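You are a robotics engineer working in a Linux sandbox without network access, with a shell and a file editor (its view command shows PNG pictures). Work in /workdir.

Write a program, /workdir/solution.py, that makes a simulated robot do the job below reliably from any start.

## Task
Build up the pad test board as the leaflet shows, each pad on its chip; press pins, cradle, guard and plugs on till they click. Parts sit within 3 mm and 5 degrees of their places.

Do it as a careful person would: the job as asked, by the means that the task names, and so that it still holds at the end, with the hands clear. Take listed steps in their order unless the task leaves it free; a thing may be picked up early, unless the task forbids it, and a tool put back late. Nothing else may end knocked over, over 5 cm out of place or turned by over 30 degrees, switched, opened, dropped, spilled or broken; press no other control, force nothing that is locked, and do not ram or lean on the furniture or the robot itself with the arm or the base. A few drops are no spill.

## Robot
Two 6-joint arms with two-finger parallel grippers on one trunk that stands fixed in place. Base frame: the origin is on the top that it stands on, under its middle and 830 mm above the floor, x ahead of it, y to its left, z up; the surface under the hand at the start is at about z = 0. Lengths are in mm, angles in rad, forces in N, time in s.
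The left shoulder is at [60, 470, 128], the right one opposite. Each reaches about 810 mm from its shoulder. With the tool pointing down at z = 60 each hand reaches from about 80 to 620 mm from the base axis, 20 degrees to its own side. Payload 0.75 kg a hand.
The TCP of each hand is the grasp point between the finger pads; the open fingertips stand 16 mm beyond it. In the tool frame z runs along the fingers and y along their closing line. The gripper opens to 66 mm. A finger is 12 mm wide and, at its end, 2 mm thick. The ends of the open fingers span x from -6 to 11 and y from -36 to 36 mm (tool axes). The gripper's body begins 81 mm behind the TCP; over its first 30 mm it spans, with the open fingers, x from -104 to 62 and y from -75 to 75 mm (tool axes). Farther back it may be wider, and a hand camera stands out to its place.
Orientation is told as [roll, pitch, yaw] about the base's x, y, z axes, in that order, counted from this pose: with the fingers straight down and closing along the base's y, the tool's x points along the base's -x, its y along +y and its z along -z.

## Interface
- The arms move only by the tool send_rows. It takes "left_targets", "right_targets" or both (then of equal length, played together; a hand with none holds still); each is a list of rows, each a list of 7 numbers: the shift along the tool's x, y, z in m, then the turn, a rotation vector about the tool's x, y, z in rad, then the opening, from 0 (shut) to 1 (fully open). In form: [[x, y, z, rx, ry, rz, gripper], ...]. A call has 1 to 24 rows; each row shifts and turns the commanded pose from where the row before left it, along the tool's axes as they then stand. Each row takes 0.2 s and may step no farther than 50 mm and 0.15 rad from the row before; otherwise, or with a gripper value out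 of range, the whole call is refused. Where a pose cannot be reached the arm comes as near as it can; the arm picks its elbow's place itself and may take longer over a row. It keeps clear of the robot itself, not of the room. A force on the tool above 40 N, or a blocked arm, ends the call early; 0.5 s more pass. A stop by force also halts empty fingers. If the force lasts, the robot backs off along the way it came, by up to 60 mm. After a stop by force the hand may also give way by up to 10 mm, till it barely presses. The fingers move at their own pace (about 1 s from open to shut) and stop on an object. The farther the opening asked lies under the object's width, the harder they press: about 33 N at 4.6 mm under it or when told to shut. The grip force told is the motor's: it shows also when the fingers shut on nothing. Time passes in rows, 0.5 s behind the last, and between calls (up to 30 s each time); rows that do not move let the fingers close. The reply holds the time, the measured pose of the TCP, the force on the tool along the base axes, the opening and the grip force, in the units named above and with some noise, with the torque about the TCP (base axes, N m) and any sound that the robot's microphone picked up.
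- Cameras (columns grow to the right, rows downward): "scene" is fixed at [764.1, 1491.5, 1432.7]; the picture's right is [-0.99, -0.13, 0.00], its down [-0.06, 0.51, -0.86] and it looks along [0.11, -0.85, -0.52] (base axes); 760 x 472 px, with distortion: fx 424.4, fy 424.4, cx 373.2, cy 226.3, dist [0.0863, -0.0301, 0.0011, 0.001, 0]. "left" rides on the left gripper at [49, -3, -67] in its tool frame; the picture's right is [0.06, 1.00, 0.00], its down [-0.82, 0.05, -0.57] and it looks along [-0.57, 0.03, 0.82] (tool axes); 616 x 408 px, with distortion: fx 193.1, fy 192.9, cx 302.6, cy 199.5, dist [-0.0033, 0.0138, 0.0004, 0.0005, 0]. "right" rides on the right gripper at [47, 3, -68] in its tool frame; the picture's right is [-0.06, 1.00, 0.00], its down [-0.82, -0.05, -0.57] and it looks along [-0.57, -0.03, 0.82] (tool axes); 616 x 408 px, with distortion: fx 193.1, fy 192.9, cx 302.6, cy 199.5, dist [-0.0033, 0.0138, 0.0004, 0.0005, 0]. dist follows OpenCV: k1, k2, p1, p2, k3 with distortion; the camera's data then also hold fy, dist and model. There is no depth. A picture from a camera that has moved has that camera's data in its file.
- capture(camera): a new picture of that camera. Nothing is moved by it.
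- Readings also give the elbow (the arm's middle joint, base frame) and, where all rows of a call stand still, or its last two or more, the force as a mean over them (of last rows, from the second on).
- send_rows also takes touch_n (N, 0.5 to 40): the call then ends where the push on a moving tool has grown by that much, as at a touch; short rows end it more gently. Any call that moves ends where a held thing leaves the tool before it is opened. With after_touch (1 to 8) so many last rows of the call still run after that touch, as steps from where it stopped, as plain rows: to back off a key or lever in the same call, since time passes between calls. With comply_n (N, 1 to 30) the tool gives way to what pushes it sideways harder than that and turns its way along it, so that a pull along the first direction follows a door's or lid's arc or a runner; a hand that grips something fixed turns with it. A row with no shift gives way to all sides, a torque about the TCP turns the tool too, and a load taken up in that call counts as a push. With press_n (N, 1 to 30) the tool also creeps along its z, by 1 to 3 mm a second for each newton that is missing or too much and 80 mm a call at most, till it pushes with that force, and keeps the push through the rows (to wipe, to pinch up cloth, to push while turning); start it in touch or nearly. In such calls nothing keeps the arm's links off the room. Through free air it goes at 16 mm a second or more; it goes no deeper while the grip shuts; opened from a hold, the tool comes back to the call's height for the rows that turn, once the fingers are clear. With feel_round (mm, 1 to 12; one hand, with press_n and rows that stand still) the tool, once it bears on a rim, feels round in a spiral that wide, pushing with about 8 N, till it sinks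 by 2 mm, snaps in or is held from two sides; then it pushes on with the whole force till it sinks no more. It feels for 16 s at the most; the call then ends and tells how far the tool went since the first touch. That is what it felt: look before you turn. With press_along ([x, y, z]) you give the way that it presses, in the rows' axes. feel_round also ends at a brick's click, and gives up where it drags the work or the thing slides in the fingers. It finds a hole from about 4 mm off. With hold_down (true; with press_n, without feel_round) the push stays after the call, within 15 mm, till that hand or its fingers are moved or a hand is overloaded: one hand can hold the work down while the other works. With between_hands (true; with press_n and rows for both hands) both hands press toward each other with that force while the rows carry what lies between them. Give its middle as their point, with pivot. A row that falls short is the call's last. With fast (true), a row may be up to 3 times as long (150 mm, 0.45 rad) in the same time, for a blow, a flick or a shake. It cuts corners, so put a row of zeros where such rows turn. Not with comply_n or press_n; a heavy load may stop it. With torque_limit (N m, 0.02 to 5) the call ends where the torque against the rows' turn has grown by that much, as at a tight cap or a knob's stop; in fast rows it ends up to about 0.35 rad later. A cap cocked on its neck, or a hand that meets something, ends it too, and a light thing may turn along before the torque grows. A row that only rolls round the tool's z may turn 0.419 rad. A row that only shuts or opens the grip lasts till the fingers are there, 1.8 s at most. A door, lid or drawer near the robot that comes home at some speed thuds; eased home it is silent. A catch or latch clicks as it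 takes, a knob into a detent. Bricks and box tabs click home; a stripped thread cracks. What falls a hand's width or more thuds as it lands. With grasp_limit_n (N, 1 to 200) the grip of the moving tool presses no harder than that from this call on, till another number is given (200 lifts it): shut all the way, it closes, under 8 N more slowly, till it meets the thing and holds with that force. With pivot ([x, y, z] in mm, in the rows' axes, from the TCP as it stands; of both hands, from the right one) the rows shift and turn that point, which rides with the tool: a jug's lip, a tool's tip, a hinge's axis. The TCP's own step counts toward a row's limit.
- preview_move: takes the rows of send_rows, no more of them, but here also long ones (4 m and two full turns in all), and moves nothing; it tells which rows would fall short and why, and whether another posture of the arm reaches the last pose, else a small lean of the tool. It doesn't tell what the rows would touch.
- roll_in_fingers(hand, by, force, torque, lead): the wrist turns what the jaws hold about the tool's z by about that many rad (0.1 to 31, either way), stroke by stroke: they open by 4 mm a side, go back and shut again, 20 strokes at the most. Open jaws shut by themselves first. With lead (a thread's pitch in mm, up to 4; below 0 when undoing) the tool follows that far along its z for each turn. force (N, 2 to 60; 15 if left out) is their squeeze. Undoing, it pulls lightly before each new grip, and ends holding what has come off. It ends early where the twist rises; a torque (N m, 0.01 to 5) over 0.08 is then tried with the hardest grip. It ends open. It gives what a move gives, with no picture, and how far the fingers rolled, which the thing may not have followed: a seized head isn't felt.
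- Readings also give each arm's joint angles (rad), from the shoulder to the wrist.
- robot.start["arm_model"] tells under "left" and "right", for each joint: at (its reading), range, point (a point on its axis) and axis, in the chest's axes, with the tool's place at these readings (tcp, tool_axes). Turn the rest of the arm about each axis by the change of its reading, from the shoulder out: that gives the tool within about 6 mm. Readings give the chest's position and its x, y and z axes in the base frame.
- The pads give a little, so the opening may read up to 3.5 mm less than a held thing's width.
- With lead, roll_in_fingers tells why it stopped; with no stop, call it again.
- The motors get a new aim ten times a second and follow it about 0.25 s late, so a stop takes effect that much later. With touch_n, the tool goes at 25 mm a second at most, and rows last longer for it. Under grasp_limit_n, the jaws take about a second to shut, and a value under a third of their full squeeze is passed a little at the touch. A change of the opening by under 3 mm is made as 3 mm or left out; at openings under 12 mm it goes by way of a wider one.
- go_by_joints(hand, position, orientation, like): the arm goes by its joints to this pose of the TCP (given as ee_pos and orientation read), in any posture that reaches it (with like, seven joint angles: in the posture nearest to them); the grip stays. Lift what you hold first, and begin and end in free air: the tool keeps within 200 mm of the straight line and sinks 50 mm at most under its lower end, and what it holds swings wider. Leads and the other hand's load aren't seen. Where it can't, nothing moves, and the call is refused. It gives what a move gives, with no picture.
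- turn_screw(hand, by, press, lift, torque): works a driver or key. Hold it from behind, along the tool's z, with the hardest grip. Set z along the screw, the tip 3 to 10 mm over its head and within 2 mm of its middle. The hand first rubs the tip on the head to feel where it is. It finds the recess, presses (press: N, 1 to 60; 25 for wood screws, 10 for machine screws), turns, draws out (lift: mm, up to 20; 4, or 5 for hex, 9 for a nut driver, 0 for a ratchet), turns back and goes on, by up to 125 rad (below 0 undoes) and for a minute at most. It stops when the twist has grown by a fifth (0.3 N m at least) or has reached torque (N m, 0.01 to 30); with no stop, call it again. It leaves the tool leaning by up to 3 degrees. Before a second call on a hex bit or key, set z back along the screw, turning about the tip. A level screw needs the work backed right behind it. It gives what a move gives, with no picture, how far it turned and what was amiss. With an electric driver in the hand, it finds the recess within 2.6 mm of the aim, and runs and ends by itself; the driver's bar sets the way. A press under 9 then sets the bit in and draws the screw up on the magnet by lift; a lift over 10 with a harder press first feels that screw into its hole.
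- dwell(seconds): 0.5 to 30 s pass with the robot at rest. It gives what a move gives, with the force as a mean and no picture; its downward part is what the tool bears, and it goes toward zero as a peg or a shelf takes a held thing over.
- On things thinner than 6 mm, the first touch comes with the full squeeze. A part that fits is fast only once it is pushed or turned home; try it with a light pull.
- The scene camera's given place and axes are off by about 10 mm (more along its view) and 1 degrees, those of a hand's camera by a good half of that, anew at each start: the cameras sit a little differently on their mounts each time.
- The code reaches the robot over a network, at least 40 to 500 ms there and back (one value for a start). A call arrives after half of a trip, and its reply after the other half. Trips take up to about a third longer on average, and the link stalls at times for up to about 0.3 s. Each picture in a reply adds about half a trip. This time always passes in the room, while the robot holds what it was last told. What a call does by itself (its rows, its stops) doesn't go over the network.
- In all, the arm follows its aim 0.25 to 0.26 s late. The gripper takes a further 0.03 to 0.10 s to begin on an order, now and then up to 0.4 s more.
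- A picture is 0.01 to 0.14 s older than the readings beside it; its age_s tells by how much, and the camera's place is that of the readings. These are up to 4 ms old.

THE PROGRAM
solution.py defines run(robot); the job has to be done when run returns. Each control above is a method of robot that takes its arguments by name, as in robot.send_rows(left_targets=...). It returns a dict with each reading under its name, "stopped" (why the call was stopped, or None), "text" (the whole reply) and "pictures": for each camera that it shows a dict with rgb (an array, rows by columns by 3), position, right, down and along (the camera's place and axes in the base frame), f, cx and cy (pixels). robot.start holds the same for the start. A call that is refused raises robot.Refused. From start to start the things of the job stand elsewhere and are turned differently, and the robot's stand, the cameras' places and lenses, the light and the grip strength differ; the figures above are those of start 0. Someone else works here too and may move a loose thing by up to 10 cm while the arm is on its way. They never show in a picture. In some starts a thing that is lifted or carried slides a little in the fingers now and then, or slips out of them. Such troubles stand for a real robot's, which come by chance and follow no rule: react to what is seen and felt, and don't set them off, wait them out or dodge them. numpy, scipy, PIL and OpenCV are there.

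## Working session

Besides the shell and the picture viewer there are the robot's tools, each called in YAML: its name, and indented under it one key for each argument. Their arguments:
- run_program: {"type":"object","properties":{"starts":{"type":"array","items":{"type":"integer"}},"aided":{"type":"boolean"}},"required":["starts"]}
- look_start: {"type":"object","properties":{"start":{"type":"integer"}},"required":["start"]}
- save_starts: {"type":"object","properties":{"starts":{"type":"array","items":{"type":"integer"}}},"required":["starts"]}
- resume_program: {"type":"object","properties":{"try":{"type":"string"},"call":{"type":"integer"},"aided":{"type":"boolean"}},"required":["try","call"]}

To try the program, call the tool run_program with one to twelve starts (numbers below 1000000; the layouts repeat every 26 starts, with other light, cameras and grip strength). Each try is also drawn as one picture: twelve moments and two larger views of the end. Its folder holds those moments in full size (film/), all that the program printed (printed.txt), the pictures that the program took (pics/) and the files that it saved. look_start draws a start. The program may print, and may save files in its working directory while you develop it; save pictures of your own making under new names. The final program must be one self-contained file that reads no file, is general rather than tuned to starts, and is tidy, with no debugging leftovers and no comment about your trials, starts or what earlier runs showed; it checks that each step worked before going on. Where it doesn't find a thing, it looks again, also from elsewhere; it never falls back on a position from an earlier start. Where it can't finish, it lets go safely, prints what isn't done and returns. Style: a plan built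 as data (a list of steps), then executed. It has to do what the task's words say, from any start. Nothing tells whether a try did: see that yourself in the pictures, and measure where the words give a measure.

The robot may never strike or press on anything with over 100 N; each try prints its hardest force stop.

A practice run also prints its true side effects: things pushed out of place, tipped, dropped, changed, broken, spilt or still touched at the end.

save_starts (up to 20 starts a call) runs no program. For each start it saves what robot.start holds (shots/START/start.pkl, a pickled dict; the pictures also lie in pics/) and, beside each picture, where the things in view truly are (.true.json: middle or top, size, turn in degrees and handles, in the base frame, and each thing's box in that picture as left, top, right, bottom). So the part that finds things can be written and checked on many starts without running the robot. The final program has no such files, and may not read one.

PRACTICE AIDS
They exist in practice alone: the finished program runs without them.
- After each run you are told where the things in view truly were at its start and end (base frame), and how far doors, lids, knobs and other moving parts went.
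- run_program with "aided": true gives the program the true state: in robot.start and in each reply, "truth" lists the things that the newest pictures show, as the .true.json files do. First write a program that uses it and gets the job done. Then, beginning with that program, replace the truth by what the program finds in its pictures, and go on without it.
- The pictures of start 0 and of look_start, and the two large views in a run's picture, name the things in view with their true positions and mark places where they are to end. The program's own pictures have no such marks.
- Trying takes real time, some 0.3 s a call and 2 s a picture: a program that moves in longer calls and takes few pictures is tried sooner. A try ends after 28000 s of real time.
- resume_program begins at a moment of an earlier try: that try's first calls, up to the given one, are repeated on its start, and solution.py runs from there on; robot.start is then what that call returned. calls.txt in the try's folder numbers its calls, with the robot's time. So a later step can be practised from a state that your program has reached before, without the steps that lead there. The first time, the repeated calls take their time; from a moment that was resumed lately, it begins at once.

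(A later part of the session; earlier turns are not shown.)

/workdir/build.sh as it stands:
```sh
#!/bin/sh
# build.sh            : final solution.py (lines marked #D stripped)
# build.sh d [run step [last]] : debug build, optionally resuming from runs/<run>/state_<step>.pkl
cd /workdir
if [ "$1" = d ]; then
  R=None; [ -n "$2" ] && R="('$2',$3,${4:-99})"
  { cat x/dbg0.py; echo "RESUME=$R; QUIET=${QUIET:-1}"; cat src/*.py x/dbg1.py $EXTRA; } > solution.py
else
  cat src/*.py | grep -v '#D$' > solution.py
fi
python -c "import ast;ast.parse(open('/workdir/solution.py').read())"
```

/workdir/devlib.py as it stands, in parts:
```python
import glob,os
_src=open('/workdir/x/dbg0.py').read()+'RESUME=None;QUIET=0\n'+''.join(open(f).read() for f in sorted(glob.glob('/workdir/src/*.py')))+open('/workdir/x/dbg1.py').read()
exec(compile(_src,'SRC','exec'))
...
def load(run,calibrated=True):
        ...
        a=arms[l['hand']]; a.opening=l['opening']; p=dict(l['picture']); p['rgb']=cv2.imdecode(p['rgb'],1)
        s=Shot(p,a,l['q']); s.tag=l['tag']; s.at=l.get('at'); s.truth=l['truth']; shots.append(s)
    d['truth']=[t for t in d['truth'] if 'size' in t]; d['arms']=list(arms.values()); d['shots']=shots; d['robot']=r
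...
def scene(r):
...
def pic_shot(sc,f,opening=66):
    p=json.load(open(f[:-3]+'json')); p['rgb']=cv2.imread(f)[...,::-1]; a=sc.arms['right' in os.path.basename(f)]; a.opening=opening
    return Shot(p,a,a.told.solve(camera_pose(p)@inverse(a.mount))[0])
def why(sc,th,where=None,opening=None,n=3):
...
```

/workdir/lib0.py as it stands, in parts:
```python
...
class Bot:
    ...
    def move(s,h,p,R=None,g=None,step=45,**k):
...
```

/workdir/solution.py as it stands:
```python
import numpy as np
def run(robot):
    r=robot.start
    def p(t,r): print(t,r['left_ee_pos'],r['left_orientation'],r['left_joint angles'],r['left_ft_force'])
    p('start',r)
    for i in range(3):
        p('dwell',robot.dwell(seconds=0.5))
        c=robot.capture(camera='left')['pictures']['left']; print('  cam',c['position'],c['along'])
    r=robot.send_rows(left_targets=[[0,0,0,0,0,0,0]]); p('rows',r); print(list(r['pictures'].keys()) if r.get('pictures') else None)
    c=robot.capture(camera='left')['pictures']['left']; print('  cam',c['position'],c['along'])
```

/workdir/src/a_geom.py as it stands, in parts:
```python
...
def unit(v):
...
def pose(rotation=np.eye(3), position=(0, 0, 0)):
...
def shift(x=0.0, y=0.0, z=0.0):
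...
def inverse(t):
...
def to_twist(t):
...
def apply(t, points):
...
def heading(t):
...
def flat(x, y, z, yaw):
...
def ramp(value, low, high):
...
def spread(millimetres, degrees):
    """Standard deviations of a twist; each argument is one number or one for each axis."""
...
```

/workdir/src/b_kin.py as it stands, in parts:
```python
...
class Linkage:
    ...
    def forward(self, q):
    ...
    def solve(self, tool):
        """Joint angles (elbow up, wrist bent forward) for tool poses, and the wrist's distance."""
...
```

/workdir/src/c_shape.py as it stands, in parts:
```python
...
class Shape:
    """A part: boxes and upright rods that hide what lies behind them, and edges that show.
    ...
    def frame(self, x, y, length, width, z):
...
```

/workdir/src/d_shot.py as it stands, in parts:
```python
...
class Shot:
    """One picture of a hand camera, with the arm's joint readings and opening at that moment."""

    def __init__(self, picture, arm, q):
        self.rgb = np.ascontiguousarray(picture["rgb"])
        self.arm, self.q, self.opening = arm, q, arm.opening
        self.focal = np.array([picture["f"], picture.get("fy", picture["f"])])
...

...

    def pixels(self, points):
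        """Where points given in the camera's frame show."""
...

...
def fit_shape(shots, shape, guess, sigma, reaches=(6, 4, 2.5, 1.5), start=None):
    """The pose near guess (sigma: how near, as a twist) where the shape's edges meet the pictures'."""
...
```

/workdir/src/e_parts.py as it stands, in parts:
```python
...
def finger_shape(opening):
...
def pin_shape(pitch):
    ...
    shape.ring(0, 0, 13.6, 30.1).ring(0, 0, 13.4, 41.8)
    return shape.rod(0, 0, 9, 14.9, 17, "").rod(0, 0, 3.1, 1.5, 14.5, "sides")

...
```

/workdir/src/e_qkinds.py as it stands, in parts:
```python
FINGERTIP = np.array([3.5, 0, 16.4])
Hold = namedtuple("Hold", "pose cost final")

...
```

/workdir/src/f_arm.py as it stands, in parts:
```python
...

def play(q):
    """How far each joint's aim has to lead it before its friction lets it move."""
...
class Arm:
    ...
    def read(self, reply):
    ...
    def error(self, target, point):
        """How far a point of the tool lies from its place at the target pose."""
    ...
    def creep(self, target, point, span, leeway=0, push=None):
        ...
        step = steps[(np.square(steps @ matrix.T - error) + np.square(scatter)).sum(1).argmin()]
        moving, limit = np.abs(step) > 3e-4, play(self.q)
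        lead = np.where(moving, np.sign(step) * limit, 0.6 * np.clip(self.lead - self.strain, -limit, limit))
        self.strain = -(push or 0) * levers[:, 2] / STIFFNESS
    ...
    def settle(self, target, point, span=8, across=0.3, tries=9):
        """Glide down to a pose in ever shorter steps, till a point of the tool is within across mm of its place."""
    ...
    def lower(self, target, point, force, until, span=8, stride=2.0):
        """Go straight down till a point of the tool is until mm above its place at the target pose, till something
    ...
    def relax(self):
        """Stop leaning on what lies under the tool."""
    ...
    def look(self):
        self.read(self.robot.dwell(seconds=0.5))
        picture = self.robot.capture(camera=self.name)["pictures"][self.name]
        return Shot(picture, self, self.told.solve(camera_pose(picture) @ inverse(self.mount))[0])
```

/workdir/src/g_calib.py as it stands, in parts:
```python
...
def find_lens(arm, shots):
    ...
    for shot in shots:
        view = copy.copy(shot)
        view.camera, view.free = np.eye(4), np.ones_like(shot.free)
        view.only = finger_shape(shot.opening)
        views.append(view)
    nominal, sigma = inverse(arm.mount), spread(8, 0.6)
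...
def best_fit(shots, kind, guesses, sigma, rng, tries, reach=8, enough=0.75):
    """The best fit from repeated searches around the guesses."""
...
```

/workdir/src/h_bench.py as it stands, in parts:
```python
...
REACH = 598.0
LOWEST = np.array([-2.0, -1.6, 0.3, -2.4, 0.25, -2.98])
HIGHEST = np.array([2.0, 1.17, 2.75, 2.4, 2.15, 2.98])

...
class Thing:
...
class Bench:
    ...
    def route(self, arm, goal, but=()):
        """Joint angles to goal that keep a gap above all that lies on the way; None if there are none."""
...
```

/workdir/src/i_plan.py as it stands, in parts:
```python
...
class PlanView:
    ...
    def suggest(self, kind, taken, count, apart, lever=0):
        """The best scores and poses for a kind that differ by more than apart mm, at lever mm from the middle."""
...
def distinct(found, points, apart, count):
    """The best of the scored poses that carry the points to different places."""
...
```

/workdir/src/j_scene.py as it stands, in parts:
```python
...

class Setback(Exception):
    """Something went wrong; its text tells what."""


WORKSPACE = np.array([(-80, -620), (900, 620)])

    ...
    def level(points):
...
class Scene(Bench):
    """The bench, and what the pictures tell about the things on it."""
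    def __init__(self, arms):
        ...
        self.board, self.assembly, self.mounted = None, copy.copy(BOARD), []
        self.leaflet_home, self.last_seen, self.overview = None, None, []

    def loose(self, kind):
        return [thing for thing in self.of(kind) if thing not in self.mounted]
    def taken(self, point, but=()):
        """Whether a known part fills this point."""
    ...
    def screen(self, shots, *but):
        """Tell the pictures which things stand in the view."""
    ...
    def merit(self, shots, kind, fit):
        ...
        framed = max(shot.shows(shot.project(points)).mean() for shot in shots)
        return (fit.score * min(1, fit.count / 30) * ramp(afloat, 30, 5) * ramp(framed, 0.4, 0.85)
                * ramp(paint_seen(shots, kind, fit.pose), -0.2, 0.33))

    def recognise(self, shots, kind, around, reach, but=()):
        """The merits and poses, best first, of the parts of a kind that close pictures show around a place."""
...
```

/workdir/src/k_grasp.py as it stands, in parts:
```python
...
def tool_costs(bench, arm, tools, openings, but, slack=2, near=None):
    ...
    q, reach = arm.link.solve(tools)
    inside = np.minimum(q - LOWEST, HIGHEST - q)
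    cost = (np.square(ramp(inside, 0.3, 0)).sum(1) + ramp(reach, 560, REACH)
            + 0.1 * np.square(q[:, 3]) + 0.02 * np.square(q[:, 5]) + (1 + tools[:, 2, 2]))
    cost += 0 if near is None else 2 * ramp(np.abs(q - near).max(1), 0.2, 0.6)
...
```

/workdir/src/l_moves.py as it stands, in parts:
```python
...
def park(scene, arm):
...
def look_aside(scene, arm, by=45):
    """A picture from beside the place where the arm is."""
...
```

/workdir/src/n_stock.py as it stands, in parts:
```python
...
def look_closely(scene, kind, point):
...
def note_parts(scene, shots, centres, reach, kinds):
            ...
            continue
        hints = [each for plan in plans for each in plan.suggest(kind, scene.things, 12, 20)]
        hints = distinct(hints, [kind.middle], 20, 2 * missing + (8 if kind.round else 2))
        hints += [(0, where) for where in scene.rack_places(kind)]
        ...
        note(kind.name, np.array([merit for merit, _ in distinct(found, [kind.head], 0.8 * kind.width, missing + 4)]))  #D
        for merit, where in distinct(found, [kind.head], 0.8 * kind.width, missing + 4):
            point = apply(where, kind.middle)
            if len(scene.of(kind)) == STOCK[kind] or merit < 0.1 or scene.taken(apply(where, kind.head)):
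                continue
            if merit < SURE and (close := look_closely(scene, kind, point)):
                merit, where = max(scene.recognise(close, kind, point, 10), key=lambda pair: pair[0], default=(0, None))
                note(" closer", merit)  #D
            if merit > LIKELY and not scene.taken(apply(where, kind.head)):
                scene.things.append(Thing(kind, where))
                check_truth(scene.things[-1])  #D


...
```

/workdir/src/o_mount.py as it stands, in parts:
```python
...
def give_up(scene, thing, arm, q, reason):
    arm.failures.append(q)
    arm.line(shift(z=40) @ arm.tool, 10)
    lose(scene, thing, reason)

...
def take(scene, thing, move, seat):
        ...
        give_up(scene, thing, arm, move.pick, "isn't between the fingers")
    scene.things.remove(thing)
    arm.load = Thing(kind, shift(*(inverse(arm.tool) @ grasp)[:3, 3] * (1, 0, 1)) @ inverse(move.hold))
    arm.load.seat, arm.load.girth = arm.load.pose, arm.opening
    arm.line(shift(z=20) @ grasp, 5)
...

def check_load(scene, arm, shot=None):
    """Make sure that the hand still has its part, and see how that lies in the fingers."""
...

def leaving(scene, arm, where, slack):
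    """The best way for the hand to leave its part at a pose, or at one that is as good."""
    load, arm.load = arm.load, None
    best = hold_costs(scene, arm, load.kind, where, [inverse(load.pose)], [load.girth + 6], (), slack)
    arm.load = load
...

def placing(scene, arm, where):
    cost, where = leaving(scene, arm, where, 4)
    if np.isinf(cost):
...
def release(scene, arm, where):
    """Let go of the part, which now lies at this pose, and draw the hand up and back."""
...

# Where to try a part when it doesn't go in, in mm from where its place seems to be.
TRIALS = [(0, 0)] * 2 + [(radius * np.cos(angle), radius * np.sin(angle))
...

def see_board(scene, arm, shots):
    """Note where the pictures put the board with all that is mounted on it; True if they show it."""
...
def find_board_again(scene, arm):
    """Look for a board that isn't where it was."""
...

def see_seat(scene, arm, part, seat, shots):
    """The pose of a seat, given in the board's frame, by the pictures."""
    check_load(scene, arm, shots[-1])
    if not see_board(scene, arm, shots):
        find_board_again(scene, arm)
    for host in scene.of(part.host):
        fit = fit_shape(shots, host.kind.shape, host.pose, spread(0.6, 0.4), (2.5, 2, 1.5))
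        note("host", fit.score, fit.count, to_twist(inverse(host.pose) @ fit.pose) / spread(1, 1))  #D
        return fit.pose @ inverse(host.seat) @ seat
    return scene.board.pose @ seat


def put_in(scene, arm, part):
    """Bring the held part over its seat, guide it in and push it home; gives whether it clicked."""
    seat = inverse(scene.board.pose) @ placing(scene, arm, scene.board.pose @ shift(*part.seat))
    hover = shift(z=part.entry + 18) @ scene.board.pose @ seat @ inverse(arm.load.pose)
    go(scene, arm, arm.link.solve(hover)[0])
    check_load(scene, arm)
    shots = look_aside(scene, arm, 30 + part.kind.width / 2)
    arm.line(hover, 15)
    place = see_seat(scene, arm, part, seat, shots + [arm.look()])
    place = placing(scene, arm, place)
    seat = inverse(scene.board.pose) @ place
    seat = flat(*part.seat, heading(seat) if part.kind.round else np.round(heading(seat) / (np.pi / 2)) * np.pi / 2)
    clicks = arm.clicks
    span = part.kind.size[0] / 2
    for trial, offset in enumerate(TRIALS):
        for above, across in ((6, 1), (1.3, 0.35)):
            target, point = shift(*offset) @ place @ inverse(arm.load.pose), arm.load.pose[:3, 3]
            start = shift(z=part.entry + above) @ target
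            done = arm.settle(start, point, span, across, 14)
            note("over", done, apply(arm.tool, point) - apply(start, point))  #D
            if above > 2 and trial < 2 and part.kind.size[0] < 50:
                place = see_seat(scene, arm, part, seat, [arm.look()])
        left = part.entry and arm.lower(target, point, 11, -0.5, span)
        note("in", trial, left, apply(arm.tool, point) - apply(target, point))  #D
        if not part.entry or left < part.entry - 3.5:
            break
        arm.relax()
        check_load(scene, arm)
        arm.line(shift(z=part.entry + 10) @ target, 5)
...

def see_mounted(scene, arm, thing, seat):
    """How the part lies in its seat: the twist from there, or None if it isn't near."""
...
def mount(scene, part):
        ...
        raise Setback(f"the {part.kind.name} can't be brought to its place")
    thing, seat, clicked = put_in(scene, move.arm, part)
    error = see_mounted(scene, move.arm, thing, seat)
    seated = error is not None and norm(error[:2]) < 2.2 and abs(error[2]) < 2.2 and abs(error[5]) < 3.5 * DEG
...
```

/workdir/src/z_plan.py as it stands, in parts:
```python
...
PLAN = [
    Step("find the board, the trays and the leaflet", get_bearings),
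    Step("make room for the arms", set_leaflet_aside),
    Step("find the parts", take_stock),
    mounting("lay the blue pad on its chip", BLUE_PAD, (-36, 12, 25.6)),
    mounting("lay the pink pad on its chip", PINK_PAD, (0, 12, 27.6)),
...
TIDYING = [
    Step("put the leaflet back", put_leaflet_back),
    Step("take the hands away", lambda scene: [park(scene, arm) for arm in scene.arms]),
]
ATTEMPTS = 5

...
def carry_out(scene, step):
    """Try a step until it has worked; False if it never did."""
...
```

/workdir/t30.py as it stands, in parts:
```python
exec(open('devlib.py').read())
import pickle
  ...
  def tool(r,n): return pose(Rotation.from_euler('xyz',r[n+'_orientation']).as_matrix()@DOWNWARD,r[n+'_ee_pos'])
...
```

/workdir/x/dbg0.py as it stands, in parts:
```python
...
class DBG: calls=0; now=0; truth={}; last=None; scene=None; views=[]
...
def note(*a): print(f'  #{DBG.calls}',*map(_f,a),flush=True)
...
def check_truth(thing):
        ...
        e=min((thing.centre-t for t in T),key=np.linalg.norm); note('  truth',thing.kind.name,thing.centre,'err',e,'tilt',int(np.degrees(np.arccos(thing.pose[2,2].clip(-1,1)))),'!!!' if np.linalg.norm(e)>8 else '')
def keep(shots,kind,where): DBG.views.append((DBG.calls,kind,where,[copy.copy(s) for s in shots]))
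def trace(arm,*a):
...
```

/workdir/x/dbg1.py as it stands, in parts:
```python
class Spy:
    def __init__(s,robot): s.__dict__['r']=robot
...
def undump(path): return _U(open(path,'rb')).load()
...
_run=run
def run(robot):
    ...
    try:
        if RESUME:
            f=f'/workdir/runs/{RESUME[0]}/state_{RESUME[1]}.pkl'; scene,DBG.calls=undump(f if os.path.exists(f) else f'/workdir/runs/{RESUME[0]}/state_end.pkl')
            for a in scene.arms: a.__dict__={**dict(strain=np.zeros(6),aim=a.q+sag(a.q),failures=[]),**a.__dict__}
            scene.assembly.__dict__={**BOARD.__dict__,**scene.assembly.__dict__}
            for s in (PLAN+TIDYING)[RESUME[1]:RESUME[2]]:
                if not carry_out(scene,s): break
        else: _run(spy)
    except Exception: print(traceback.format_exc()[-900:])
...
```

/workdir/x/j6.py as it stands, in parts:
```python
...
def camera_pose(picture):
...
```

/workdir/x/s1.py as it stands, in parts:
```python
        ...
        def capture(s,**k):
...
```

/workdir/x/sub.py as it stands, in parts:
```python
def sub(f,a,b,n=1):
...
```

View /workdir/v/vv.png

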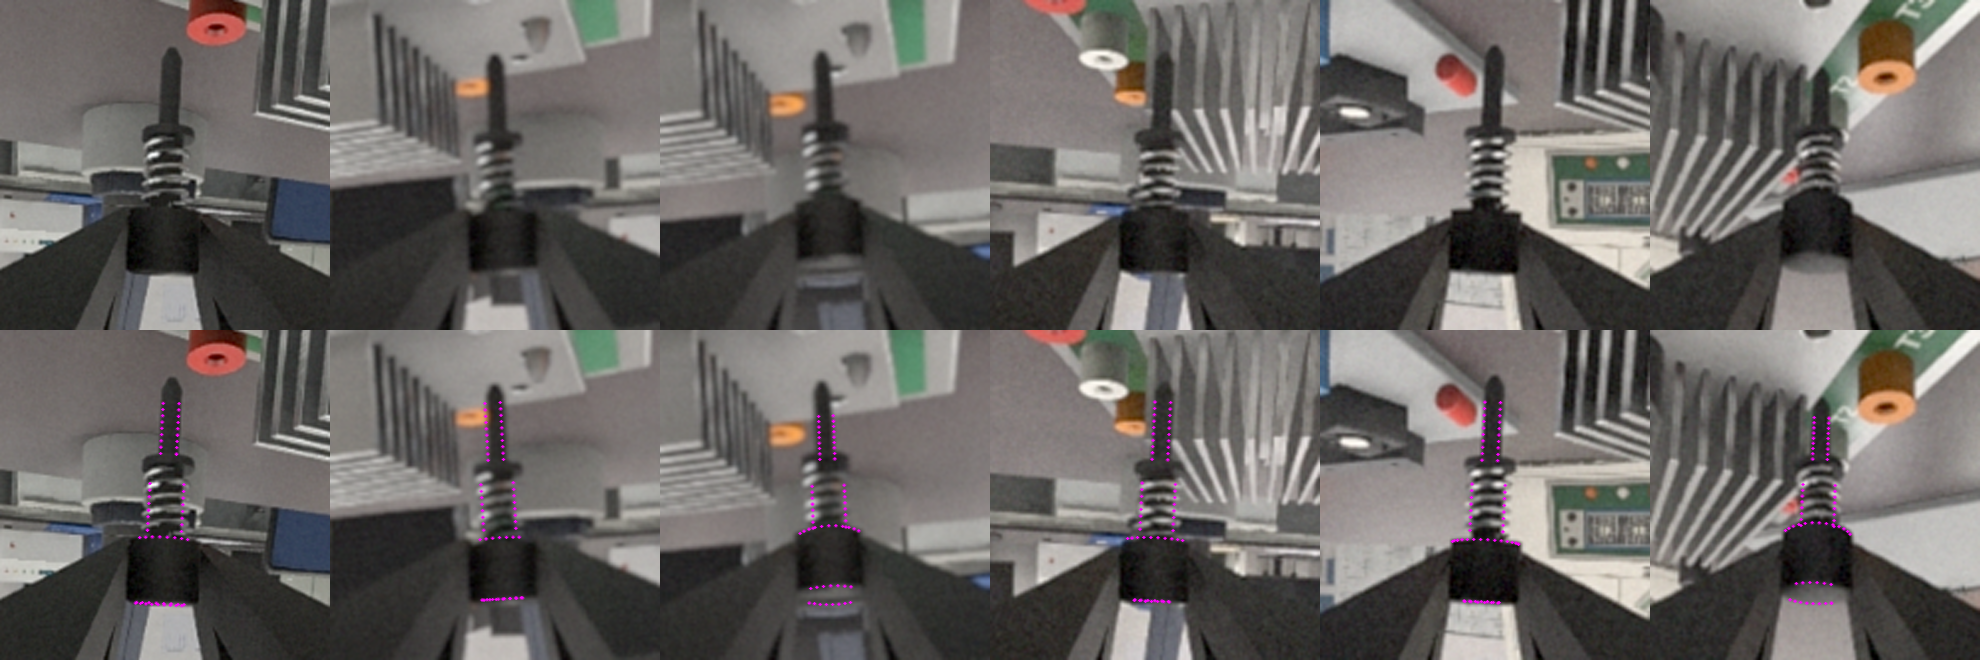

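```bash
cd /workdir; cat > ed.py <<'E'
exec(open('x/sub.py').read())
sub('f_arm','''        picture = self.robot.capture(camera=self.name)["pictures"][self.name]
        return Shot(picture, self, self.told.solve(camera_pose(picture) @ inverse(self.mount))[0])
''','''        return Shot(self.robot.capture(camera=self.name)["pictures"][self.name], self)
''')
sub('d_shot','def __init__(self, picture, arm, q):','def __init__(self, picture, arm):')
sub('d_shot','self.arm, self.q, self.opening = arm, q, arm.opening','self.arm, self.q, self.opening = arm, arm.q, arm.opening')
sub('d_shot','''    def pixels(self, points):''','''    def seen_in(self, frame, blockers=()):
        """The same picture, with its camera's place told in another frame."""
        view = copy.copy(self)
        view.camera, view.blockers = inverse(frame) @ self.camera, list(blockers)
        return view

    def pixels(self, points):''')
sub('g_calib','''        view = copy.copy(shot)
        view.camera, view.free = np.eye(4), np.ones_like(shot.free)
        view.only = finger_shape(shot.opening)
''','''        view = shot.seen_in(shot.camera)
        view.free, view.only = np.ones_like(shot.free), finger_shape(shot.opening)
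''')
sub('j_scene','''class Setback(Exception):
    """Something went wrong; its text tells what."""


''','')
sub('f_arm','''def play(q):''','''class Setback(Exception):
    """Something went wrong; its text tells what."""


def play(q):''')
sub('f_arm','''        moving, limit = np.abs(step) > 3e-4, play(self.q)
''','''        if np.abs(step).max() > 0.4 or (np.abs(self.q + step - self.told.limits.mean(1)) > np.ptp(self.told.limits, axis=1) / 2).any():
            raise Setback(f"the {self.name} arm can't reach there")
        moving, limit = np.abs(step) > 3e-4, play(self.q)
''')
sub('h_bench','''LOWEST = np.array([-2.0, -1.6, 0.3, -2.4, 0.25, -2.98])
HIGHEST = np.array([2.0, 1.17, 2.75, 2.4, 2.15, 2.98])''','''LOWEST = np.array([-2.0, -1.6, 0.3, -2.4, 0.25, -2.94])
HIGHEST = np.array([2.0, 1.17, 2.75, 2.4, 2.13, 2.94])''')
sub('k_grasp','''    inside = np.minimum(q - LOWEST, HIGHEST - q)
''','''    inside = np.minimum(q - LOWEST, HIGHEST - q)
    inside[:, 3:] = np.minimum(inside, HIGHEST - np.abs(arm.link.solve(shift(z=40) @ tools)[0]))[:, 3:]
''')
# false detections
sub('j_scene','''        self.leaflet_home, self.last_seen, self.overview = None, None, []
''','''        self.leaflet_home, self.last_seen, self.overview = None, None, []
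        self.handled, self.misses = set(), []
''')
sub('j_scene','''        return (fit.score * min(1, fit.count / 30) * ramp(afloat, 30, 5) * ramp(framed, 0.4, 0.85)
''','''        head = apply(fit.pose, kind.head)
        trust = 0.8 ** sum(norm((head - miss)[:2]) < 8 for miss in self.misses)
        if self.level(head, -6) == BOARD.ground:
            trust *= 0.75 * (kind in self.handled)
        return (trust * fit.score * min(1, fit.count / 30) * ramp(afloat, 30, 5) * ramp(framed, 0.4, 0.85)
''')
sub('n_stock','''        for merit, where in distinct(found, [kind.head], 0.8 * kind.width, missing + 4):
            point = apply(where, kind.middle)
            if len(scene.of(kind)) == STOCK[kind] or merit < 0.1 or scene.taken(apply(where, kind.head)):
                continue
            if merit < SURE and (close := look_closely(scene, kind, point)):
                merit, where = max(scene.recognise(close, kind, point, 10), key=lambda pair: pair[0], default=(0, None))
                note(" closer", merit)  #D
            if merit > LIKELY and not scene.taken(apply(where, kind.head)):
                scene.things.append(Thing(kind, where))
                check_truth(scene.things[-1])  #D
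''','''        checked = []
        for merit, where in distinct(found, [kind.head], 0.8 * kind.width, missing + 4):
            point = apply(where, kind.middle)
            if merit < 0.1 or scene.taken(apply(where, kind.head)) or sum(each[0] > SURE for each in checked) >= missing:
                continue
            if merit < SURE and (close := look_closely(scene, kind, point)):
                checked += scene.recognise(close, kind, point, 10)[:1]
                note(" closer", checked and checked[-1][0])  #D
            else:
                checked.append((merit, where))
            checked = distinct(checked, [kind.head], 0.8 * kind.width, missing + 4)
        for merit, where in checked:
            if merit > LIKELY and len(scene.of(kind)) < STOCK[kind] and not scene.taken(apply(where, kind.head)):
                scene.things.append(Thing(kind, where))
                check_truth(scene.things[-1])  #D
''')
sub('n_stock','''        hints = [each for plan in plans for each in plan.suggest(kind, scene.things, 12, 20)]
''','''        hints = [each for plan in plans for each in plan.suggest(kind, scene.things, 16, 20)
                 if kind in scene.handled or scene.level(apply(each[1], kind.head), -6) < BOARD.ground]
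''')
sub('o_mount','''    arm.failures.append(q)
''','''    arm.failures.append(q)
    scene.misses.append(apply(thing.pose, thing.kind.head))
''')
sub('o_mount','''    scene.things.remove(thing)
    arm.load''','''    scene.things.remove(thing)
    scene.handled.add(kind)
    arm.load''')
s=open('src/o_mount.py').read()
a=s.index('def check_load'); b=s.index('def leaving')
s=s[:a]+'''def check_load(scene, arm):
    """Make sure that the hand still has its part."""
    load = arm.load
    if arm.opening < max(load.girth - 4, 1):
        arm.load, scene.last_seen = None, apply(arm.tool, FINGERTIP)
        raise Setback(f"the {load.kind.name} slipped out of the fingers")


def see_load(scene, arm, views):
    """See how the part lies in the fingers, from pictures whose cameras are told in the tool's frame."""
    check_load(scene, arm)
    load = arm.load
    both = len({view.arm for view in views}) > 1
    sigma = spread((0.8, 0.3, 0.8), (0.6, 3 if both else 0.6, 0.7))
    fit = best_fit(views, load.kind, [load.pose], sigma, scene.rng, 2, 6)
    wider = best_fit(views, load.kind, [load.pose], spread((5, 0.6, 5), (1.5, 8, 1.5)), scene.rng, 4, 24, max(fit.score, 0.6))
    note("held", fit.score, wider.score, fit.count, to_twist(inverse(load.seat) @ fit.pose) / spread(1, 1), to_twist(inverse(load.seat) @ wider.pose) / spread(1, 1))  #D
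    if wider.score > fit.score + 0.1:
        fit, load.seat = wider, wider.pose
    keep(views, load.kind, fit.pose)  #D
    if fit.score > 0.3:
        load.pose = load.seat = fit.pose if both else weigh_depth(arm, fit.pose)


def weigh_depth(arm, seen):
    """One camera tells poorly how far off a small part is: there, trust what was known unless the part has slid."""
    load = arm.load
    middle = apply(seen, load.kind.head)
    line, slide = unit(middle - arm.lens[:3, 3]), middle - apply(load.seat, load.kind.head)
    doubt = 0.6 + np.square(np.cross(slide, line)).sum()
    blur = np.square(32 / load.kind.width)
    return shift(*-line * (slide @ line) * blur / (blur + doubt)) @ seen


'''+s[b:]
s=s.replace('''def leaving(scene, arm, where, slack):''','''def leaving(scene, arm, where, slack, near=None):''').replace('''[load.girth + 6], (), slack)''','''[load.girth + 6], (), slack, near)''')
s=s.replace('''def placing(scene, arm, where):
    cost, where = leaving(scene, arm, where, 4)''','''def placing(scene, arm, where, near=None):
    cost, where = leaving(scene, arm, where, 4, near)''')
a=s.index('# Where to try a part'); b=s.index('def see_board')
s=s[:a]+'''# Where to try a part when it doesn't go in, in mm along and across the camera's view from where its place seems to be.
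TRIALS = sorted(((1.4 * along + 0.7 * (across % 2), 1.2 * across) for along in range(-4, 5) for across in range(-2, 3)),
                key=lambda offset: np.hypot(offset[0] / 1.6, offset[1]))[:17]


'''+s[b:]
a=s.index('def see_seat'); b=s.index('def see_mounted')
s=s[:a]+'''def see_seat(scene, arm, part, seat, shots):
    """The pose of a seat, given in the board's frame, by the pictures."""
    if not see_board(scene, arm, shots):
        find_board_again(scene, arm)
    for host in scene.of(part.host):
        fit = fit_shape(shots, host.kind.shape, host.pose, spread(0.6, 0.4), (2.5, 2, 1.5))
        note("host", fit.score, fit.count, to_twist(inverse(host.pose) @ fit.pose) / spread(1, 1))  #D
        return fit.pose @ inverse(host.seat) @ seat
    return scene.board.pose @ seat


def side_view(scene, arm):
    """A picture of a held rod over the board, taken from beside by the other hand and told in the tool's frame."""
    other, tip = scene.other(arm), apply(arm.tool @ arm.load.pose, 8 * UP)
    q = np.vstack([scene.views(other, tip, distance, scene.rng, 70)[0] for distance in range(150, 271, 20)])
    lines = (other.link.forward(q) @ other.lens)[:, :3, 3] - tip
    distance, (forward, aside, up) = norm(lines, axis=1), (unit(lines) @ level_axes(arm.tool)).T
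    worth = (1 - forward ** 2) * ramp(up, 0.95, 0.7) * ramp(up, 0.2, 0.4) * ramp(forward, -0.5, -0.1) / distance
    for k in np.argsort(-worth)[:4]:
        if worth[k] > 0.001 and scene.route(other, q[k]) is not None:
            go(scene, other, q[k])
            shot = other.look()
            park(scene, other)
            fit = best_fit(scene.screen([shot], scene.board, *scene.mounted), scene.assembly, [scene.board.pose],
                           spread(3, 0.8), scene.rng, 3, 8, 0.55)
            note("side", distance[k], forward[k], up[k], fit.score, fit.count, to_twist(inverse(scene.board.pose) @ fit.pose) / spread(1, 1))  #D
            if fit.score > 0.4:
                return [shot.seen_in(fit.pose @ inverse(scene.board.pose) @ arm.tool, [(FINGERS, np.eye(4))])]
            break
    return []


def level_axes(tool):
    """Level axes ahead of the hand's camera and along the fingers' closing line, and the upright one."""
    across = unit(tool[:3, 1] * (1, 1, 0))
    return np.c_[np.cross(across, UP), across, UP]


def hover_over(scene, arm, part):
    """Bring the held part over its seat and see how both lie; gives the pose that the part is to take."""
    place = placing(scene, arm, scene.board.pose @ shift(*part.seat))
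    for _ in range(3):
        seat = inverse(scene.board.pose) @ place
        seat = flat(*part.seat, heading(seat) if part.kind.round else np.round(heading(seat) / (np.pi / 2)) * np.pi / 2)
        hover = shift(z=part.entry + 18) @ place @ inverse(arm.load.pose)
        go(scene, arm, arm.link.solve(hover)[0])
        check_load(scene, arm)
        shots = look_aside(scene, arm, 30 + part.kind.width / 2)
        arm.line(hover, 15)
        shots.append(arm.look())
        views = [shot.seen_in(shot.tool) for shot in shots]
        see_load(scene, arm, views)
        place = see_seat(scene, arm, part, seat, shots)
        if part.kind.round:
            see_load(scene, arm, views + side_view(scene, arm))
        place = placing(scene, arm, place, arm.q)
        if np.abs(arm.link.solve(place @ inverse(arm.load.pose))[0] - arm.q).max() < 0.3:
            return place
    raise Setback(f"the {part.kind.name} is held awkwardly")


def line_up(scene, arm, part, place, above, across):
    """Hold the part still, that far above its guides and within across mm of its line."""
    start, point = shift(z=part.entry + above) @ place @ inverse(arm.load.pose), arm.load.pose[:3, 3]
    arm.settle(start, point, part.kind.size[0] / 2, across, 14)
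    note("over", arm.error(start, point))  #D
    check_load(scene, arm)
    if norm(arm.error(start, point)[:2]) > 2.5 or arm.error(start, point)[2] > 5:
        raise Setback(f"the {part.kind.name} can't be held over its place")


def guide_in(scene, arm, part, place, offsets):
    """Try the part at these offsets from its place; gives where it went in, or None."""
    for offset in offsets:
        trial = shift(*level_axes(arm.tool)[:, :2] @ offset) @ place
        line_up(scene, arm, part, trial, 5, 1)
        line_up(scene, arm, part, trial, 1.3, 0.35)
        target, point = trial @ inverse(arm.load.pose), arm.load.pose[:3, 3]
        left = part.entry and arm.lower(target, point, 11, -0.5, part.kind.size[0] / 2)
        note("in", np.array(offset), left, arm.error(target, point))  #D
        if not part.entry or left < part.entry - 3.5:
            return trial
        arm.relax()
        check_load(scene, arm)
        arm.line(shift(z=part.entry + 9) @ target, 5)


def put_in(scene, arm, part):
    """Bring the held part over its seat, guide it in and push it home; gives whether it clicked."""
    clicks = arm.clicks
    for offsets in (TRIALS[:1], TRIALS[:3], TRIALS[:7], TRIALS):
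        if (place := guide_in(scene, arm, part, hover_over(scene, arm, part), offsets)) is not None:
            break
    else:
        raise Setback(f"the {part.kind.name} doesn't go in")
    if part.push and arm.clicks == clicks:
        target, point = place @ inverse(arm.load.pose), arm.load.pose[:3, 3]
        left = arm.lower(target, point, part.push, -6, part.kind.size[0] / 2, 1.0)
        note("pushed", left, arm.clicks - clicks, arm.force, arm.error(target, point))  #D
    check_load(scene, arm)
    return release(scene, arm, place), arm.clicks > clicks


'''+s[b:]
s=s.replace('''    thing, seat, clicked = put_in(scene, move.arm, part)
''','''    thing, clicked = put_in(scene, move.arm, part)
    seat = flat(*part.seat, np.round(heading(inverse(scene.board.pose) @ thing.pose) / (np.pi / 2)) * np.pi / 2)
''')
open('src/o_mount.py','w').write(s)
sub('e_qkinds','''Hold = namedtuple''','''FINGERS = Shape(1).box(3.5, 0, 22, 40, -60, 17, "")
Hold = namedtuple''')
sub('e_parts','''    return shape.rod(0, 0, 9, 14.9, 17, "").rod(0, 0, 3.1, 1.5, 14.5, "sides")''','''    return shape.rod(0, 0, 9, 14.9, 17, "").rod(0, 0, 3.1, 1.5, 14.5, "sides")''')
s=open('devlib.py').read()
s=s.replace("s=Shot(p,a,l['q']);","a.q=l['q']; s=Shot(p,a);").replace("return Shot(p,a,a.told.solve(camera_pose(p)@inverse(a.mount))[0])","a.q=a.told.solve(camera_pose(p)@inverse(a.mount))[0]; return Shot(p,a)")
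open('devlib.py','w').write(s)
s=open('x/dbg1.py').read()
s=s.replace("            scene.assembly.__dict__=","            scene.__dict__={**dict(handled=set(),misses=[]),**scene.__dict__}\n            scene.assembly.__dict__=")
s=s.replace("for s in (PLAN+TIDYING)[RESUME[1]:RESUME[2]]:","for s in [(PLAN+TIDYING)[k] for k in RESUME[2]] if isinstance(RESUME[2],list) else (PLAN+TIDYING)[RESUME[1]:RESUME[2]]:")
open('x/dbg1.py','w').write(s)
E
python ed.py; grep -n 'Shot(' src/*.py; grep -n "check_load(.*shot" src/*.py; cat src/m_survey.py
```

```text
src/f_arm.py:163:        return Shot(self.robot.capture(camera=self.name)["pictures"][self.name], self)


# ---------------------------------------------------------------- getting the bearings

def overlook(scene):
    """Pictures of the whole bench from both hands, whose cameras are placed on the way."""
    for arm in scene.arms:
        arm.follow(np.linspace(arm.q, at_height(arm.link, arm.q, max(320, arm.tool[2, 3])), 6)[1:], 0)
    for arm in scene.arms:
        sweep(arm, lookout(arm, *LOOKOUTS[0]))
    shots = []
    for arm in scene.arms:
        placed = False
        for place in LOOKOUTS:
            sweep(arm, lookout(arm, *place))
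            shots.append(arm.look())
            if not placed:
                arm.grip(20)
                placed = find_lens(arm, [shots[-1], arm.look()])
                arm.grip(OPEN)
        sweep(arm, lookout(arm, *LOOKOUTS[0]))
        if not placed:
            raise Setback(f"the {arm.name} camera doesn't show the fingers")
    for shot in shots:
        shot.refresh()
    return shots


def get_bearings(scene):
    """Find the board, the trays and the leaflet, and learn how each arm differs from its readings."""
    scene.overview += overlook(scene)
    scene.find_board(scene.overview)
    if not scene.board:
        raise Setback("the board isn't to be seen")
    scene.calibrate(scene.overview, (8,))
    scene.find_furniture(scene.overview)
    for arm in scene.arms:
        for distance in np.linspace(340, 230, 8):
            scene.overview += look_at(scene, arm, scene.board.centre, distance, [scene.board], anyhow=True)
        park(scene, arm)
    scene.find_board(scene.overview)
    scene.calibrate(scene.overview, (8, 3))
    scene.find_furniture(scene.overview)
    for kind in (SINK_TRAY, FAN_TRAY, LEAFLET):
        if not scene.of(kind):
            raise Setback(f"the {kind.name} isn't to be seen")


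# ---------------------------------------------------------------- the leaflet

LEAFLET_HOLD = shift(0, 57, 264) @ turn("x", -30.3 * DEG) @ shift(z=-12) @ pose(DOWNWARD)
LEAFLET_LIFT = 55


def find_leaflet(scene, arm):
    """Look at the leaflet from above and note where it stands; False if it isn't near where it was."""
    leaflet, = scene.of(LEAFLET)
    shots = []
    for x in (-170, 170, 0):
        shots += look_at(scene, arm, apply(leaflet.pose, (x, 20, 200)), 260, [leaflet])
    scene.screen(shots, leaflet)
    fit = best_fit(shots, LEAFLET, [leaflet.pose], spread((25, 25, 0.01), (0.01, 0.01, 6)), scene.rng, 8, 40, 0.5)
    note("leaflet", fit.score, fit.count, to_twist(inverse(leaflet.pose) @ fit.pose) / spread(1, 1))  #D
    found = fit.score > 0.25 and paper_share(shots, fit.pose) > 0.6
    if found:
        leaflet.pose = flat(*fit.pose[:2, 3], 0, heading(fit.pose))
    return found


def leaflet_way(scene, arm, goal):
    """The least gap, and the leaflet's poses, on its best way round the arm's turret to goal."""
    leaflet, = scene.of(LEAFLET)
    axis = shift(*arm.link.stand[:2, 3])
    start, end = (inverse(axis) @ shift(z=LEAFLET_LIFT) @ where for where in (leaflet.pose, goal))
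    swing = np.diff([np.arctan2(where[1, 3], where[0, 3]) for where in (start, end)])[0]
    ways = []
    for inward in (0, 15, 30, 45, -15):
        drawn = shift(*-inward * unit(start[:2, 3])) @ start
        round_ = [turn("z", angle) @ drawn for angle in np.linspace(0, swing, int(abs(swing) / 0.05) + 2)]
        way = axis @ np.vstack([between(start, drawn, 12), round_, between(round_[-1], end, 12)])
        skin = LEAFLET.skin @ np.swapaxes(way[:, :3, :3], 1, 2) + way[:, None, :3, 3]
        gap = min(gaps(thing.kind.solids, thing.pose, skin, np.zeros(skin.shape[1]))[2:-2].min(initial=60)
                  for thing in scene.of(POST, SIGN))
        ways.append((min(gap, norm(skin[..., :2] - axis[:2, 3], axis=2).min() - 70, 25), way))
    return max(ways, key=lambda pair: pair[0])


def carry_leaflet(scene, arm, goal):
    """Take the leaflet by its top edge and stand it at goal."""
    leaflet, = scene.of(LEAFLET)
    make_way(scene, arm)
    for _ in range(5):
        if not find_leaflet(scene, arm):
            scene.things.remove(leaflet)
            shots = [shot for place in OUTER_LOOKOUTS + LOOKOUTS[:6] for shot in [look_from(arm, place)]]
            scene.pick_out(shots, PlanView(shots, (-500, -1000), (700, 1000), 5, scene), LEAFLET, 14)
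            leaflet, = scene.of(LEAFLET) or [leaflet]
            scene.things = [thing for thing in scene.things if thing is not leaflet] + [leaflet]
            continue
        miss = to_twist(inverse(goal) @ leaflet.pose)
        if norm(miss[:3]) < 22 and norm(miss[3:]) < 8 * DEG:
            return park(scene, arm)
        gap, way = leaflet_way(scene, arm, goal)
        hold = min((LEAFLET_HOLD, LEAFLET_HOLD @ turn("z", np.pi)),
                   key=lambda each: abs(arm.link.solve(leaflet.pose @ each)[0][5]))
        note("way", gap, arm.link.solve(leaflet.pose @ hold)[0])  #D
        arm.grip(OPEN)
        go(scene, arm, arm.link.solve(leaflet.pose @ hold @ shift(z=-75))[0])
        if not arm.line(leaflet.pose @ hold, 6):
            arm.line(leaflet.pose @ hold @ shift(z=-75), 15)
            continue
        arm.settle(leaflet.pose @ hold, FINGERTIP, across=2, tries=3)
        arm.grip(0)
        note("gripped", arm.opening, arm.force)  #D
        if arm.opening > 1 and arm.line(way[0] @ hold, 8) and arm.follow(arm.link.solve(way @ hold)[0]):
            arm.settle(way[-1] @ hold, FINGERTIP, across=3, tries=3)
        reached = arm.tool @ inverse(hold)
        leaflet.pose = flat(*reached[:2, 3], 0, heading(reached))
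        if arm.opening > 1:
            arm.line(shift(z=6) @ leaflet.pose @ hold, 6)
            arm.lower(leaflet.pose @ hold, FINGERTIP, 8, -3)
            arm.relax()
        note("set", arm.opening, arm.force, arm.tool[:3, 3] - (goal @ hold)[:3, 3])  #D
        arm.grip(OPEN)
        arm.line(arm.tool @ shift(z=-75), 15)
    raise Setback("the leaflet doesn't stand where it should")


def look_from(arm, place):
    arm.follow(np.linspace(arm.q, at_height(arm.link, arm.q, max(310, arm.tool[2, 3])), 6)[1:], 0)
    sweep(arm, lookout(arm, *place))
    return arm.look()


def set_leaflet_aside(scene):
    """If the leaflet stands between an arm and the parts, stand it on the bare top beside that arm."""
    leaflet, = scene.of(LEAFLET)
    home = leaflet.pose if scene.leaflet_home is None else scene.leaflet_home
    arm = scene.nearest_arm(home[:3, 3])
    axis = shift(*arm.link.stand[:2, 3])
    if norm(home[:2, 3] - axis[:2, 3]) > 400:
        return
    make_way(scene, arm)
    shots = [look_from(arm, place) for place in OUTER_LOOKOUTS]
    plan = PlanView(shots, axis[:2, 3] - 750, axis[:2, 3] + 750, 5, scene)
    scene.things += [Thing(SIGN, where) for score, where in plan.suggest(SIGN, scene.of(SIGN), 1, 0) if score > 0.25]
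    for swing in (125, 135, 115, 145, 105):
        goal = axis @ turn("z", -arm.link.side * swing * DEG) @ inverse(axis) @ home
        note("aside", swing, plan.clutter(LEAFLET, goal), leaflet_way(scene, arm, goal)[0])  #D
        if plan.clutter(LEAFLET, goal) < 0.015 and leaflet_way(scene, arm, goal)[0] > 0:
            scene.leaflet_home = home
            return carry_leaflet(scene, arm, goal)
    park(scene, arm)


def put_leaflet_back(scene):
    if scene.leaflet_home is not None:
        carry_leaflet(scene, scene.nearest_arm(scene.leaflet_home[:3, 3]), scene.leaflet_home)
        scene.leaflet_home = None
```

```bash
cd /workdir; cat > ed.py <<'E'
exec(open('x/sub.py').read())
sub('o_mount','''    fit = best_fit(views, load.kind, [load.pose], sigma, scene.rng, 2, 6)
    wider = best_fit(views, load.kind, [load.pose], spread''','''    fit = best_fit(views, load.kind, [load.seat], sigma, scene.rng, 2, 6)
    wider = best_fit(views, load.kind, [load.seat], spread''')
sub('o_mount','''    if wider.score > fit.score + 0.1:
        fit, load.seat = wider, wider.pose
    keep(views, load.kind, fit.pose)  #D
    if fit.score > 0.3:
        load.pose = load.seat = fit.pose if both else weigh_depth(arm, fit.pose)
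''','''    slid = wider.score > fit.score + 0.1
    fit = wider if slid else fit
    keep(views, load.kind, fit.pose, load.seat)  #D
    if fit.score > 0.3:
        load.pose = fit.pose if both else weigh_depth(arm, fit.pose)
        load.seat = load.pose if slid or both else load.seat
''')
s=open('x/dbg0.py').read()
s=s.replace("def keep(shots,kind,where): DBG.views.append((DBG.calls,kind,where,[copy.copy(s) for s in shots]))","def keep(shots,kind,where,prior=None):\n    DBG.views.append((DBG.calls,kind,where,[copy.copy(s) for s in shots])); DBG.views[-1][3][0].prior=prior")
open('x/dbg0.py','w').write(s)
s=open('x/dbg1.py').read()
a=s.index("        if RESUME:"); b=s.index("        else: _run(spy)")
s=s[:a]+'''        if RESUME and robot.start['time']>0:
            for name,step,steps in RESUME:
                f=f'/workdir/runs/{name}/state_{step}.pkl'; scene,DBG.calls=undump(f if os.path.exists(f) else f'/workdir/runs/{name}/state_end.pkl')
                if all(norm(np.subtract(a.reply[a.name+'_ee_pos'],robot.start[a.name+'_ee_pos']))<4 for a in scene.arms) and abs(max(a.reply['time'] for a in scene.arms)-robot.start['time'])<20: break
            else: raise Exception('no matching state')
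            for a in scene.arms: a.__dict__={**dict(strain=np.zeros(6),aim=a.q+sag(a.q),failures=[]),**a.__dict__}
            scene.__dict__={**Scene(scene.arms).__dict__,**scene.__dict__}
            scene.assembly.__dict__={**BOARD.__dict__,**scene.assembly.__dict__}
            for k in steps:
                if not carry_out(scene,(PLAN+TIDYING)[k]): break
'''+s[b:]
open('x/dbg1.py','w').write(s)
open('build.sh','w').write('''#!/bin/sh
# build.sh            : final solution.py (lines marked #D stripped)
# build.sh d ["[(run,step,steps),...]"] : debug build; when resumed, goes on from the matching runs/<run>/state_<step>.pkl
cd /workdir
if [ "$1" = d ]; then
  { cat x/dbg0.py; echo "RESUME=${2:-None}; QUIET=${QUIET:-1}"; cat src/*.py x/dbg1.py $EXTRA; } > solution.py
else
  cat src/*.py | grep -v '#D$' > solution.py
fi
python -c "import ast;ast.parse(open('/workdir/solution.py').read())"
''')
E
python ed.py; sed -i 's/^ATTEMPTS = 5/ATTEMPTS = 2/' src/z_plan.py; ./build.sh d "[('043_start14',7,range(7,20)),('043_start2',7,range(7,20)),('043_start23',3,[15,16,17]),('043_start11',3,[15,16,17])]"
```

```text
(no output)
```

resume_program:
  try: "runs/043_start11"
  call: 351
  aided: true

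```text
start 11: the program ran to its end; ended at 1103 s after 277 calls; force stops 0; side effects: none; picture: runs/046_start11/film.png
truly, at the start (base frame, mm): pad test board middle [357.0, 33.0, 22.0], turned 140.0 degrees; gap pad middle [219.0, -230.0, 19.0], turned 12.0 degrees; gap pad middle [283.0, -216.0, 18.0], turned 12.0 degrees; gap pad middle [156.0, -243.0, 20.0], turned 12.0 degrees; heat sink middle [204.0, -154.0, 23.0], turned 12.0 degrees; cooling fan middle [443.0, 153.0, 18.0], turned -165.0 degrees; cooling fan middle [581.0, 339.0, 18.0], turned -69.0 degrees; push pin middle [248.0, -85.0, 14.0], turned 136.0 degrees; push pin middle [90.0, -227.0, 9.0], turned 137.0 degrees; push pin middle [212.0, -75.0, 32.0], turned 12.0 degrees; push pin middle [174.0, -108.0, 14.0], turned 141.0 degrees; fan cradle middle [579.0, 73.0, 19.0], turned -98.0 degrees; fan guard middle [721.0, 210.0, 12.0], turned 53.0 degrees; sensor plug middle [492.0, 131.0, 14.0], turned 93.0 degrees; sensor plug middle [389.0, 245.0, 6.0], turned 121.0 degrees; sensor plug middle [635.0, 268.0, 14.0], turned 16.0 degrees
truly, at the end (base frame, mm): pad test board middle [357.0, 33.0, 22.0], turned 140.0 degrees; gap pad middle [219.0, -230.0, 19.0], turned 12.0 degrees; gap pad middle [283.0, -216.0, 18.0], turned 12.0 degrees; gap pad middle [156.0, -243.0, 20.0], turned 12.0 degrees; heat sink middle [204.0, -154.0, 23.0], turned 12.0 degrees; cooling fan middle [444.0, 153.0, 18.0], turned -165.0 degrees; cooling fan middle [582.0, 339.0, 18.0], turned -69.0 degrees; push pin middle [248.0, -85.0, 14.0], turned 136.0 degrees; push pin middle [90.0, -227.0, 9.0], turned 137.0 degrees; push pin middle [212.0, -75.0, 32.0], turned 12.0 degrees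; push pin middle [174.0, -108.0, 14.0], turned 141.0 degrees; fan cradle middle [580.0, 73.0, 19.0], turned -98.0 degrees; fan guard middle [721.0, 210.0, 12.0], turned 54.0 degrees; sensor plug middle [413.0, 38.0, 38.0], turned -40.0 degrees; sensor plug middle [382.0, 63.0, 38.0], turned 82.0 degrees; sensor plug middle [351.0, 89.0, 38.0], turned 36.0 degrees
d 0.63 938 [0.64 -0.15 0.36 1.13 -0.13 0.31]
  #591 side 230.00 0.16 0.46 0.79 343 [-2.81 0.71 -2.01 -0.35 -0.3 0.4]
  #591 held 0.71 0.73 159 [1.62 0.09 -0.23 0.14 0.24 0] [2.28 0.14 -0.25 0.18 0.52 0]
  #595 over [0.52 0.15 0.49]
  #599 over [-0.02 -0.1 0.36]
  #608 in [0 0] 2.07 [0.44 0.11 2.07]
  #618 TEXT left heard: snap
  #618 pushed 0.19 1 [8.3 -5.9 34] [-0.65 -0.79 0.19]
  #628 board 0.68 944 [0.15 0.27 -0.21 -0.08 -0.1 0.07]
  #628 mounted 0.62 144 [1.3 -0.75 -0.02 -0.02 -0.02 0]
  #628 ok 66s
....................................................................................................................................................................................................................................................................................................................................................................................................................................................................................................................................................................................................................................................................................................................................................................................................................................................................................................................................................................................................................................................................................................................................................................................................................................................................................................................................................................................................................................................................................................................................................................................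..................................................................................................................................................................................................................................................................................................................................................................................................................................................................................
```

```bash
cd /workdir; cut -c1-170 runs/046_start11/printed.txt | grep -v '^\.\.\.\.'
```

```text
== [15] press the red plug in call 351 t=0
  #353 move red plug Move left 3.74 False
  #361 approach red plug [0.16 0.12 0.1]
press the red plug in: the red plug isn't where it was
  #377 red plug [0.77 0.3 0.28 0.26 0.26]
  #377   truth red plug [584 178 20] err [-2.56 8.86 4.73] tilt 165 !!!
  #379 move red plug Move left 5.72 False
  #387 approach red plug [0.77 0.34 0.19]
  #387   truth red plug [581 171 16] err [-5.92 1.52 0.55] tilt 91 
  #387 then Move 6.31 False
  #398 at 0.75 [-0.14 -0.36 -0.78] 28.36 24.60 [-18 14 5.3]
  #399 shut 11.60
  #411 move red plug Move left 0.77 True
  #420 approach red plug [0.59]
  #420   truth red plug [229 168 5.31] err [-5.49 -2.07 -0.69] tilt 89 
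  #420 then Move 0.99 True
  #435 at 1.85 [0.84 -0.77 -1.65] 29.49 24.60 [4.3 -1.9 1.9]
  #436 shut 11.50
  #445 held 0.83 0.84 112 [2.49 0.13 0.22 -0.05 -0.62 0] [4.62 0.23 0.12 -0.03 -3.18 0]
  #445 board 0.57 1234 [0.65 0.51 0.98 0.03 -0.28 0.3]
  #451 side 230.00 0.27 0.57 0.75 719 [-3.92 -0.51 -1.87 -0.48 0.18 -0.32]
  #451 held 0.79 0.79 139 [-0.99 -0.09 1.52 -0.23 -3.81 -0] [-1 -0.13 1.53 -0.55 -4.15 -0]
  #460 over [-0.38 0.47 0.51]
  #462 over [0.18 0.21 -0.64]
  #470 in [0 0] 1.69 [0.58 0.44 1.69]
  #476 TEXT left heard: snap
  #476 pushed 0.90 1 [4.9 -2.6 15] [0.51 0.83 0.9]
  #486 board 0.67 1069 [0.2 1.03 -0.35 0.18 0.09 -0.21]
  #486 mounted 0.61 144 [0.44 -0.01 -0.01 0.02 -0.02 0]
  #486 ok 125s
== [16] press the white plug in call 486 t=918
  #488 move white plug Move left 2.26 True
  #495 approach white plug [0.56 0.17 0.07 0]
  #495   truth white plug [384 245 7.07] err [-5.49 0.19 1.07] tilt 84 
  #495 then Move 1.61 True
  #502 at -0.16 [0.55 0.04 0.43] 24.78 18.60 [-3.6 2.2 3.8]
  #503 shut 11.60
  #512 held 0.57 0.59 116 [3.68 0.47 -1.63 0.65 -0.53 0] [4.89 0.55 -1.67 0.59 -1.07 -0]
  #512 board 0.65 589 [-1.05 -1.62 -0.19 -0.73 0.26 -0.05]
  #512 held 0.57 0.59 116 [3.7 0.47 -1.63 0.65 -0.53 0] [4.95 0.53 -1.67 0.44 -1.07 -0]
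  #514 over [0.72 0.45 0.96]
  #523 over [-0.27 -0.18 0.35]
  #533 in [0 0] 0.50 [0.92 0.63 0.5]
  #539 TEXT left heard: snap
  #539 pushed -0.41 1 [4.9 -15 14] [0.53 0.48 -0.41]
  #549 board 0.73 229 [0.3 0.4 0.03 0.1 0.03 -0.24]
  #549 mounted 0.51 144 [0.12 0.31 0.03 0.01 -0.02 0]
  #549 ok 52s
== [17] press the orange plug in call 549 t=996
  #551 move orange plug Move left 0.86 True
  #559 approach orange plug [0.73 0.29 0.02]
  #559   truth orange plug [629 270 15] err [-6.65 2.5 -0.39] tilt 90 
  #559 then Move 0.84 True
  #575 at 1.44 [1.2 -1.04 -0.87] 40.36 24.60 [14 -0.8 1.6]
  #576 shut 11.60
  #585 held 0.74 0.85 114 [3.29 0.29 -0.7 0.3 -0.49 -0] [0.95 0.05 -0.78 -0.95 7.56 0.01]
  #585 board 0.63 938 [0.64 -0.15 0.36 1.13 -0.13 0.31]
  #591 side 230.00 0.16 0.46 0.79 343 [-2.81 0.71 -2.01 -0.35 -0.3 0.4]
  #591 held 0.71 0.73 159 [1.62 0.09 -0.23 0.14 0.24 0] [2.28 0.14 -0.25 0.18 0.52 0]
  #595 over [0.52 0.15 0.49]
  #599 over [-0.02 -0.1 0.36]
  #608 in [0 0] 2.07 [0.44 0.11 2.07]
  #618 TEXT left heard: snap
  #618 pushed 0.19 1 [8.3 -5.9 34] [-0.65 -0.79 0.19]
  #628 board 0.68 944 [0.15 0.27 -0.21 -0.08 -0.1 0.07]
  #628 mounted 0.62 144 [1.3 -0.75 -0.02 -0.02 -0.02 0]
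  #628 ok 66s
```

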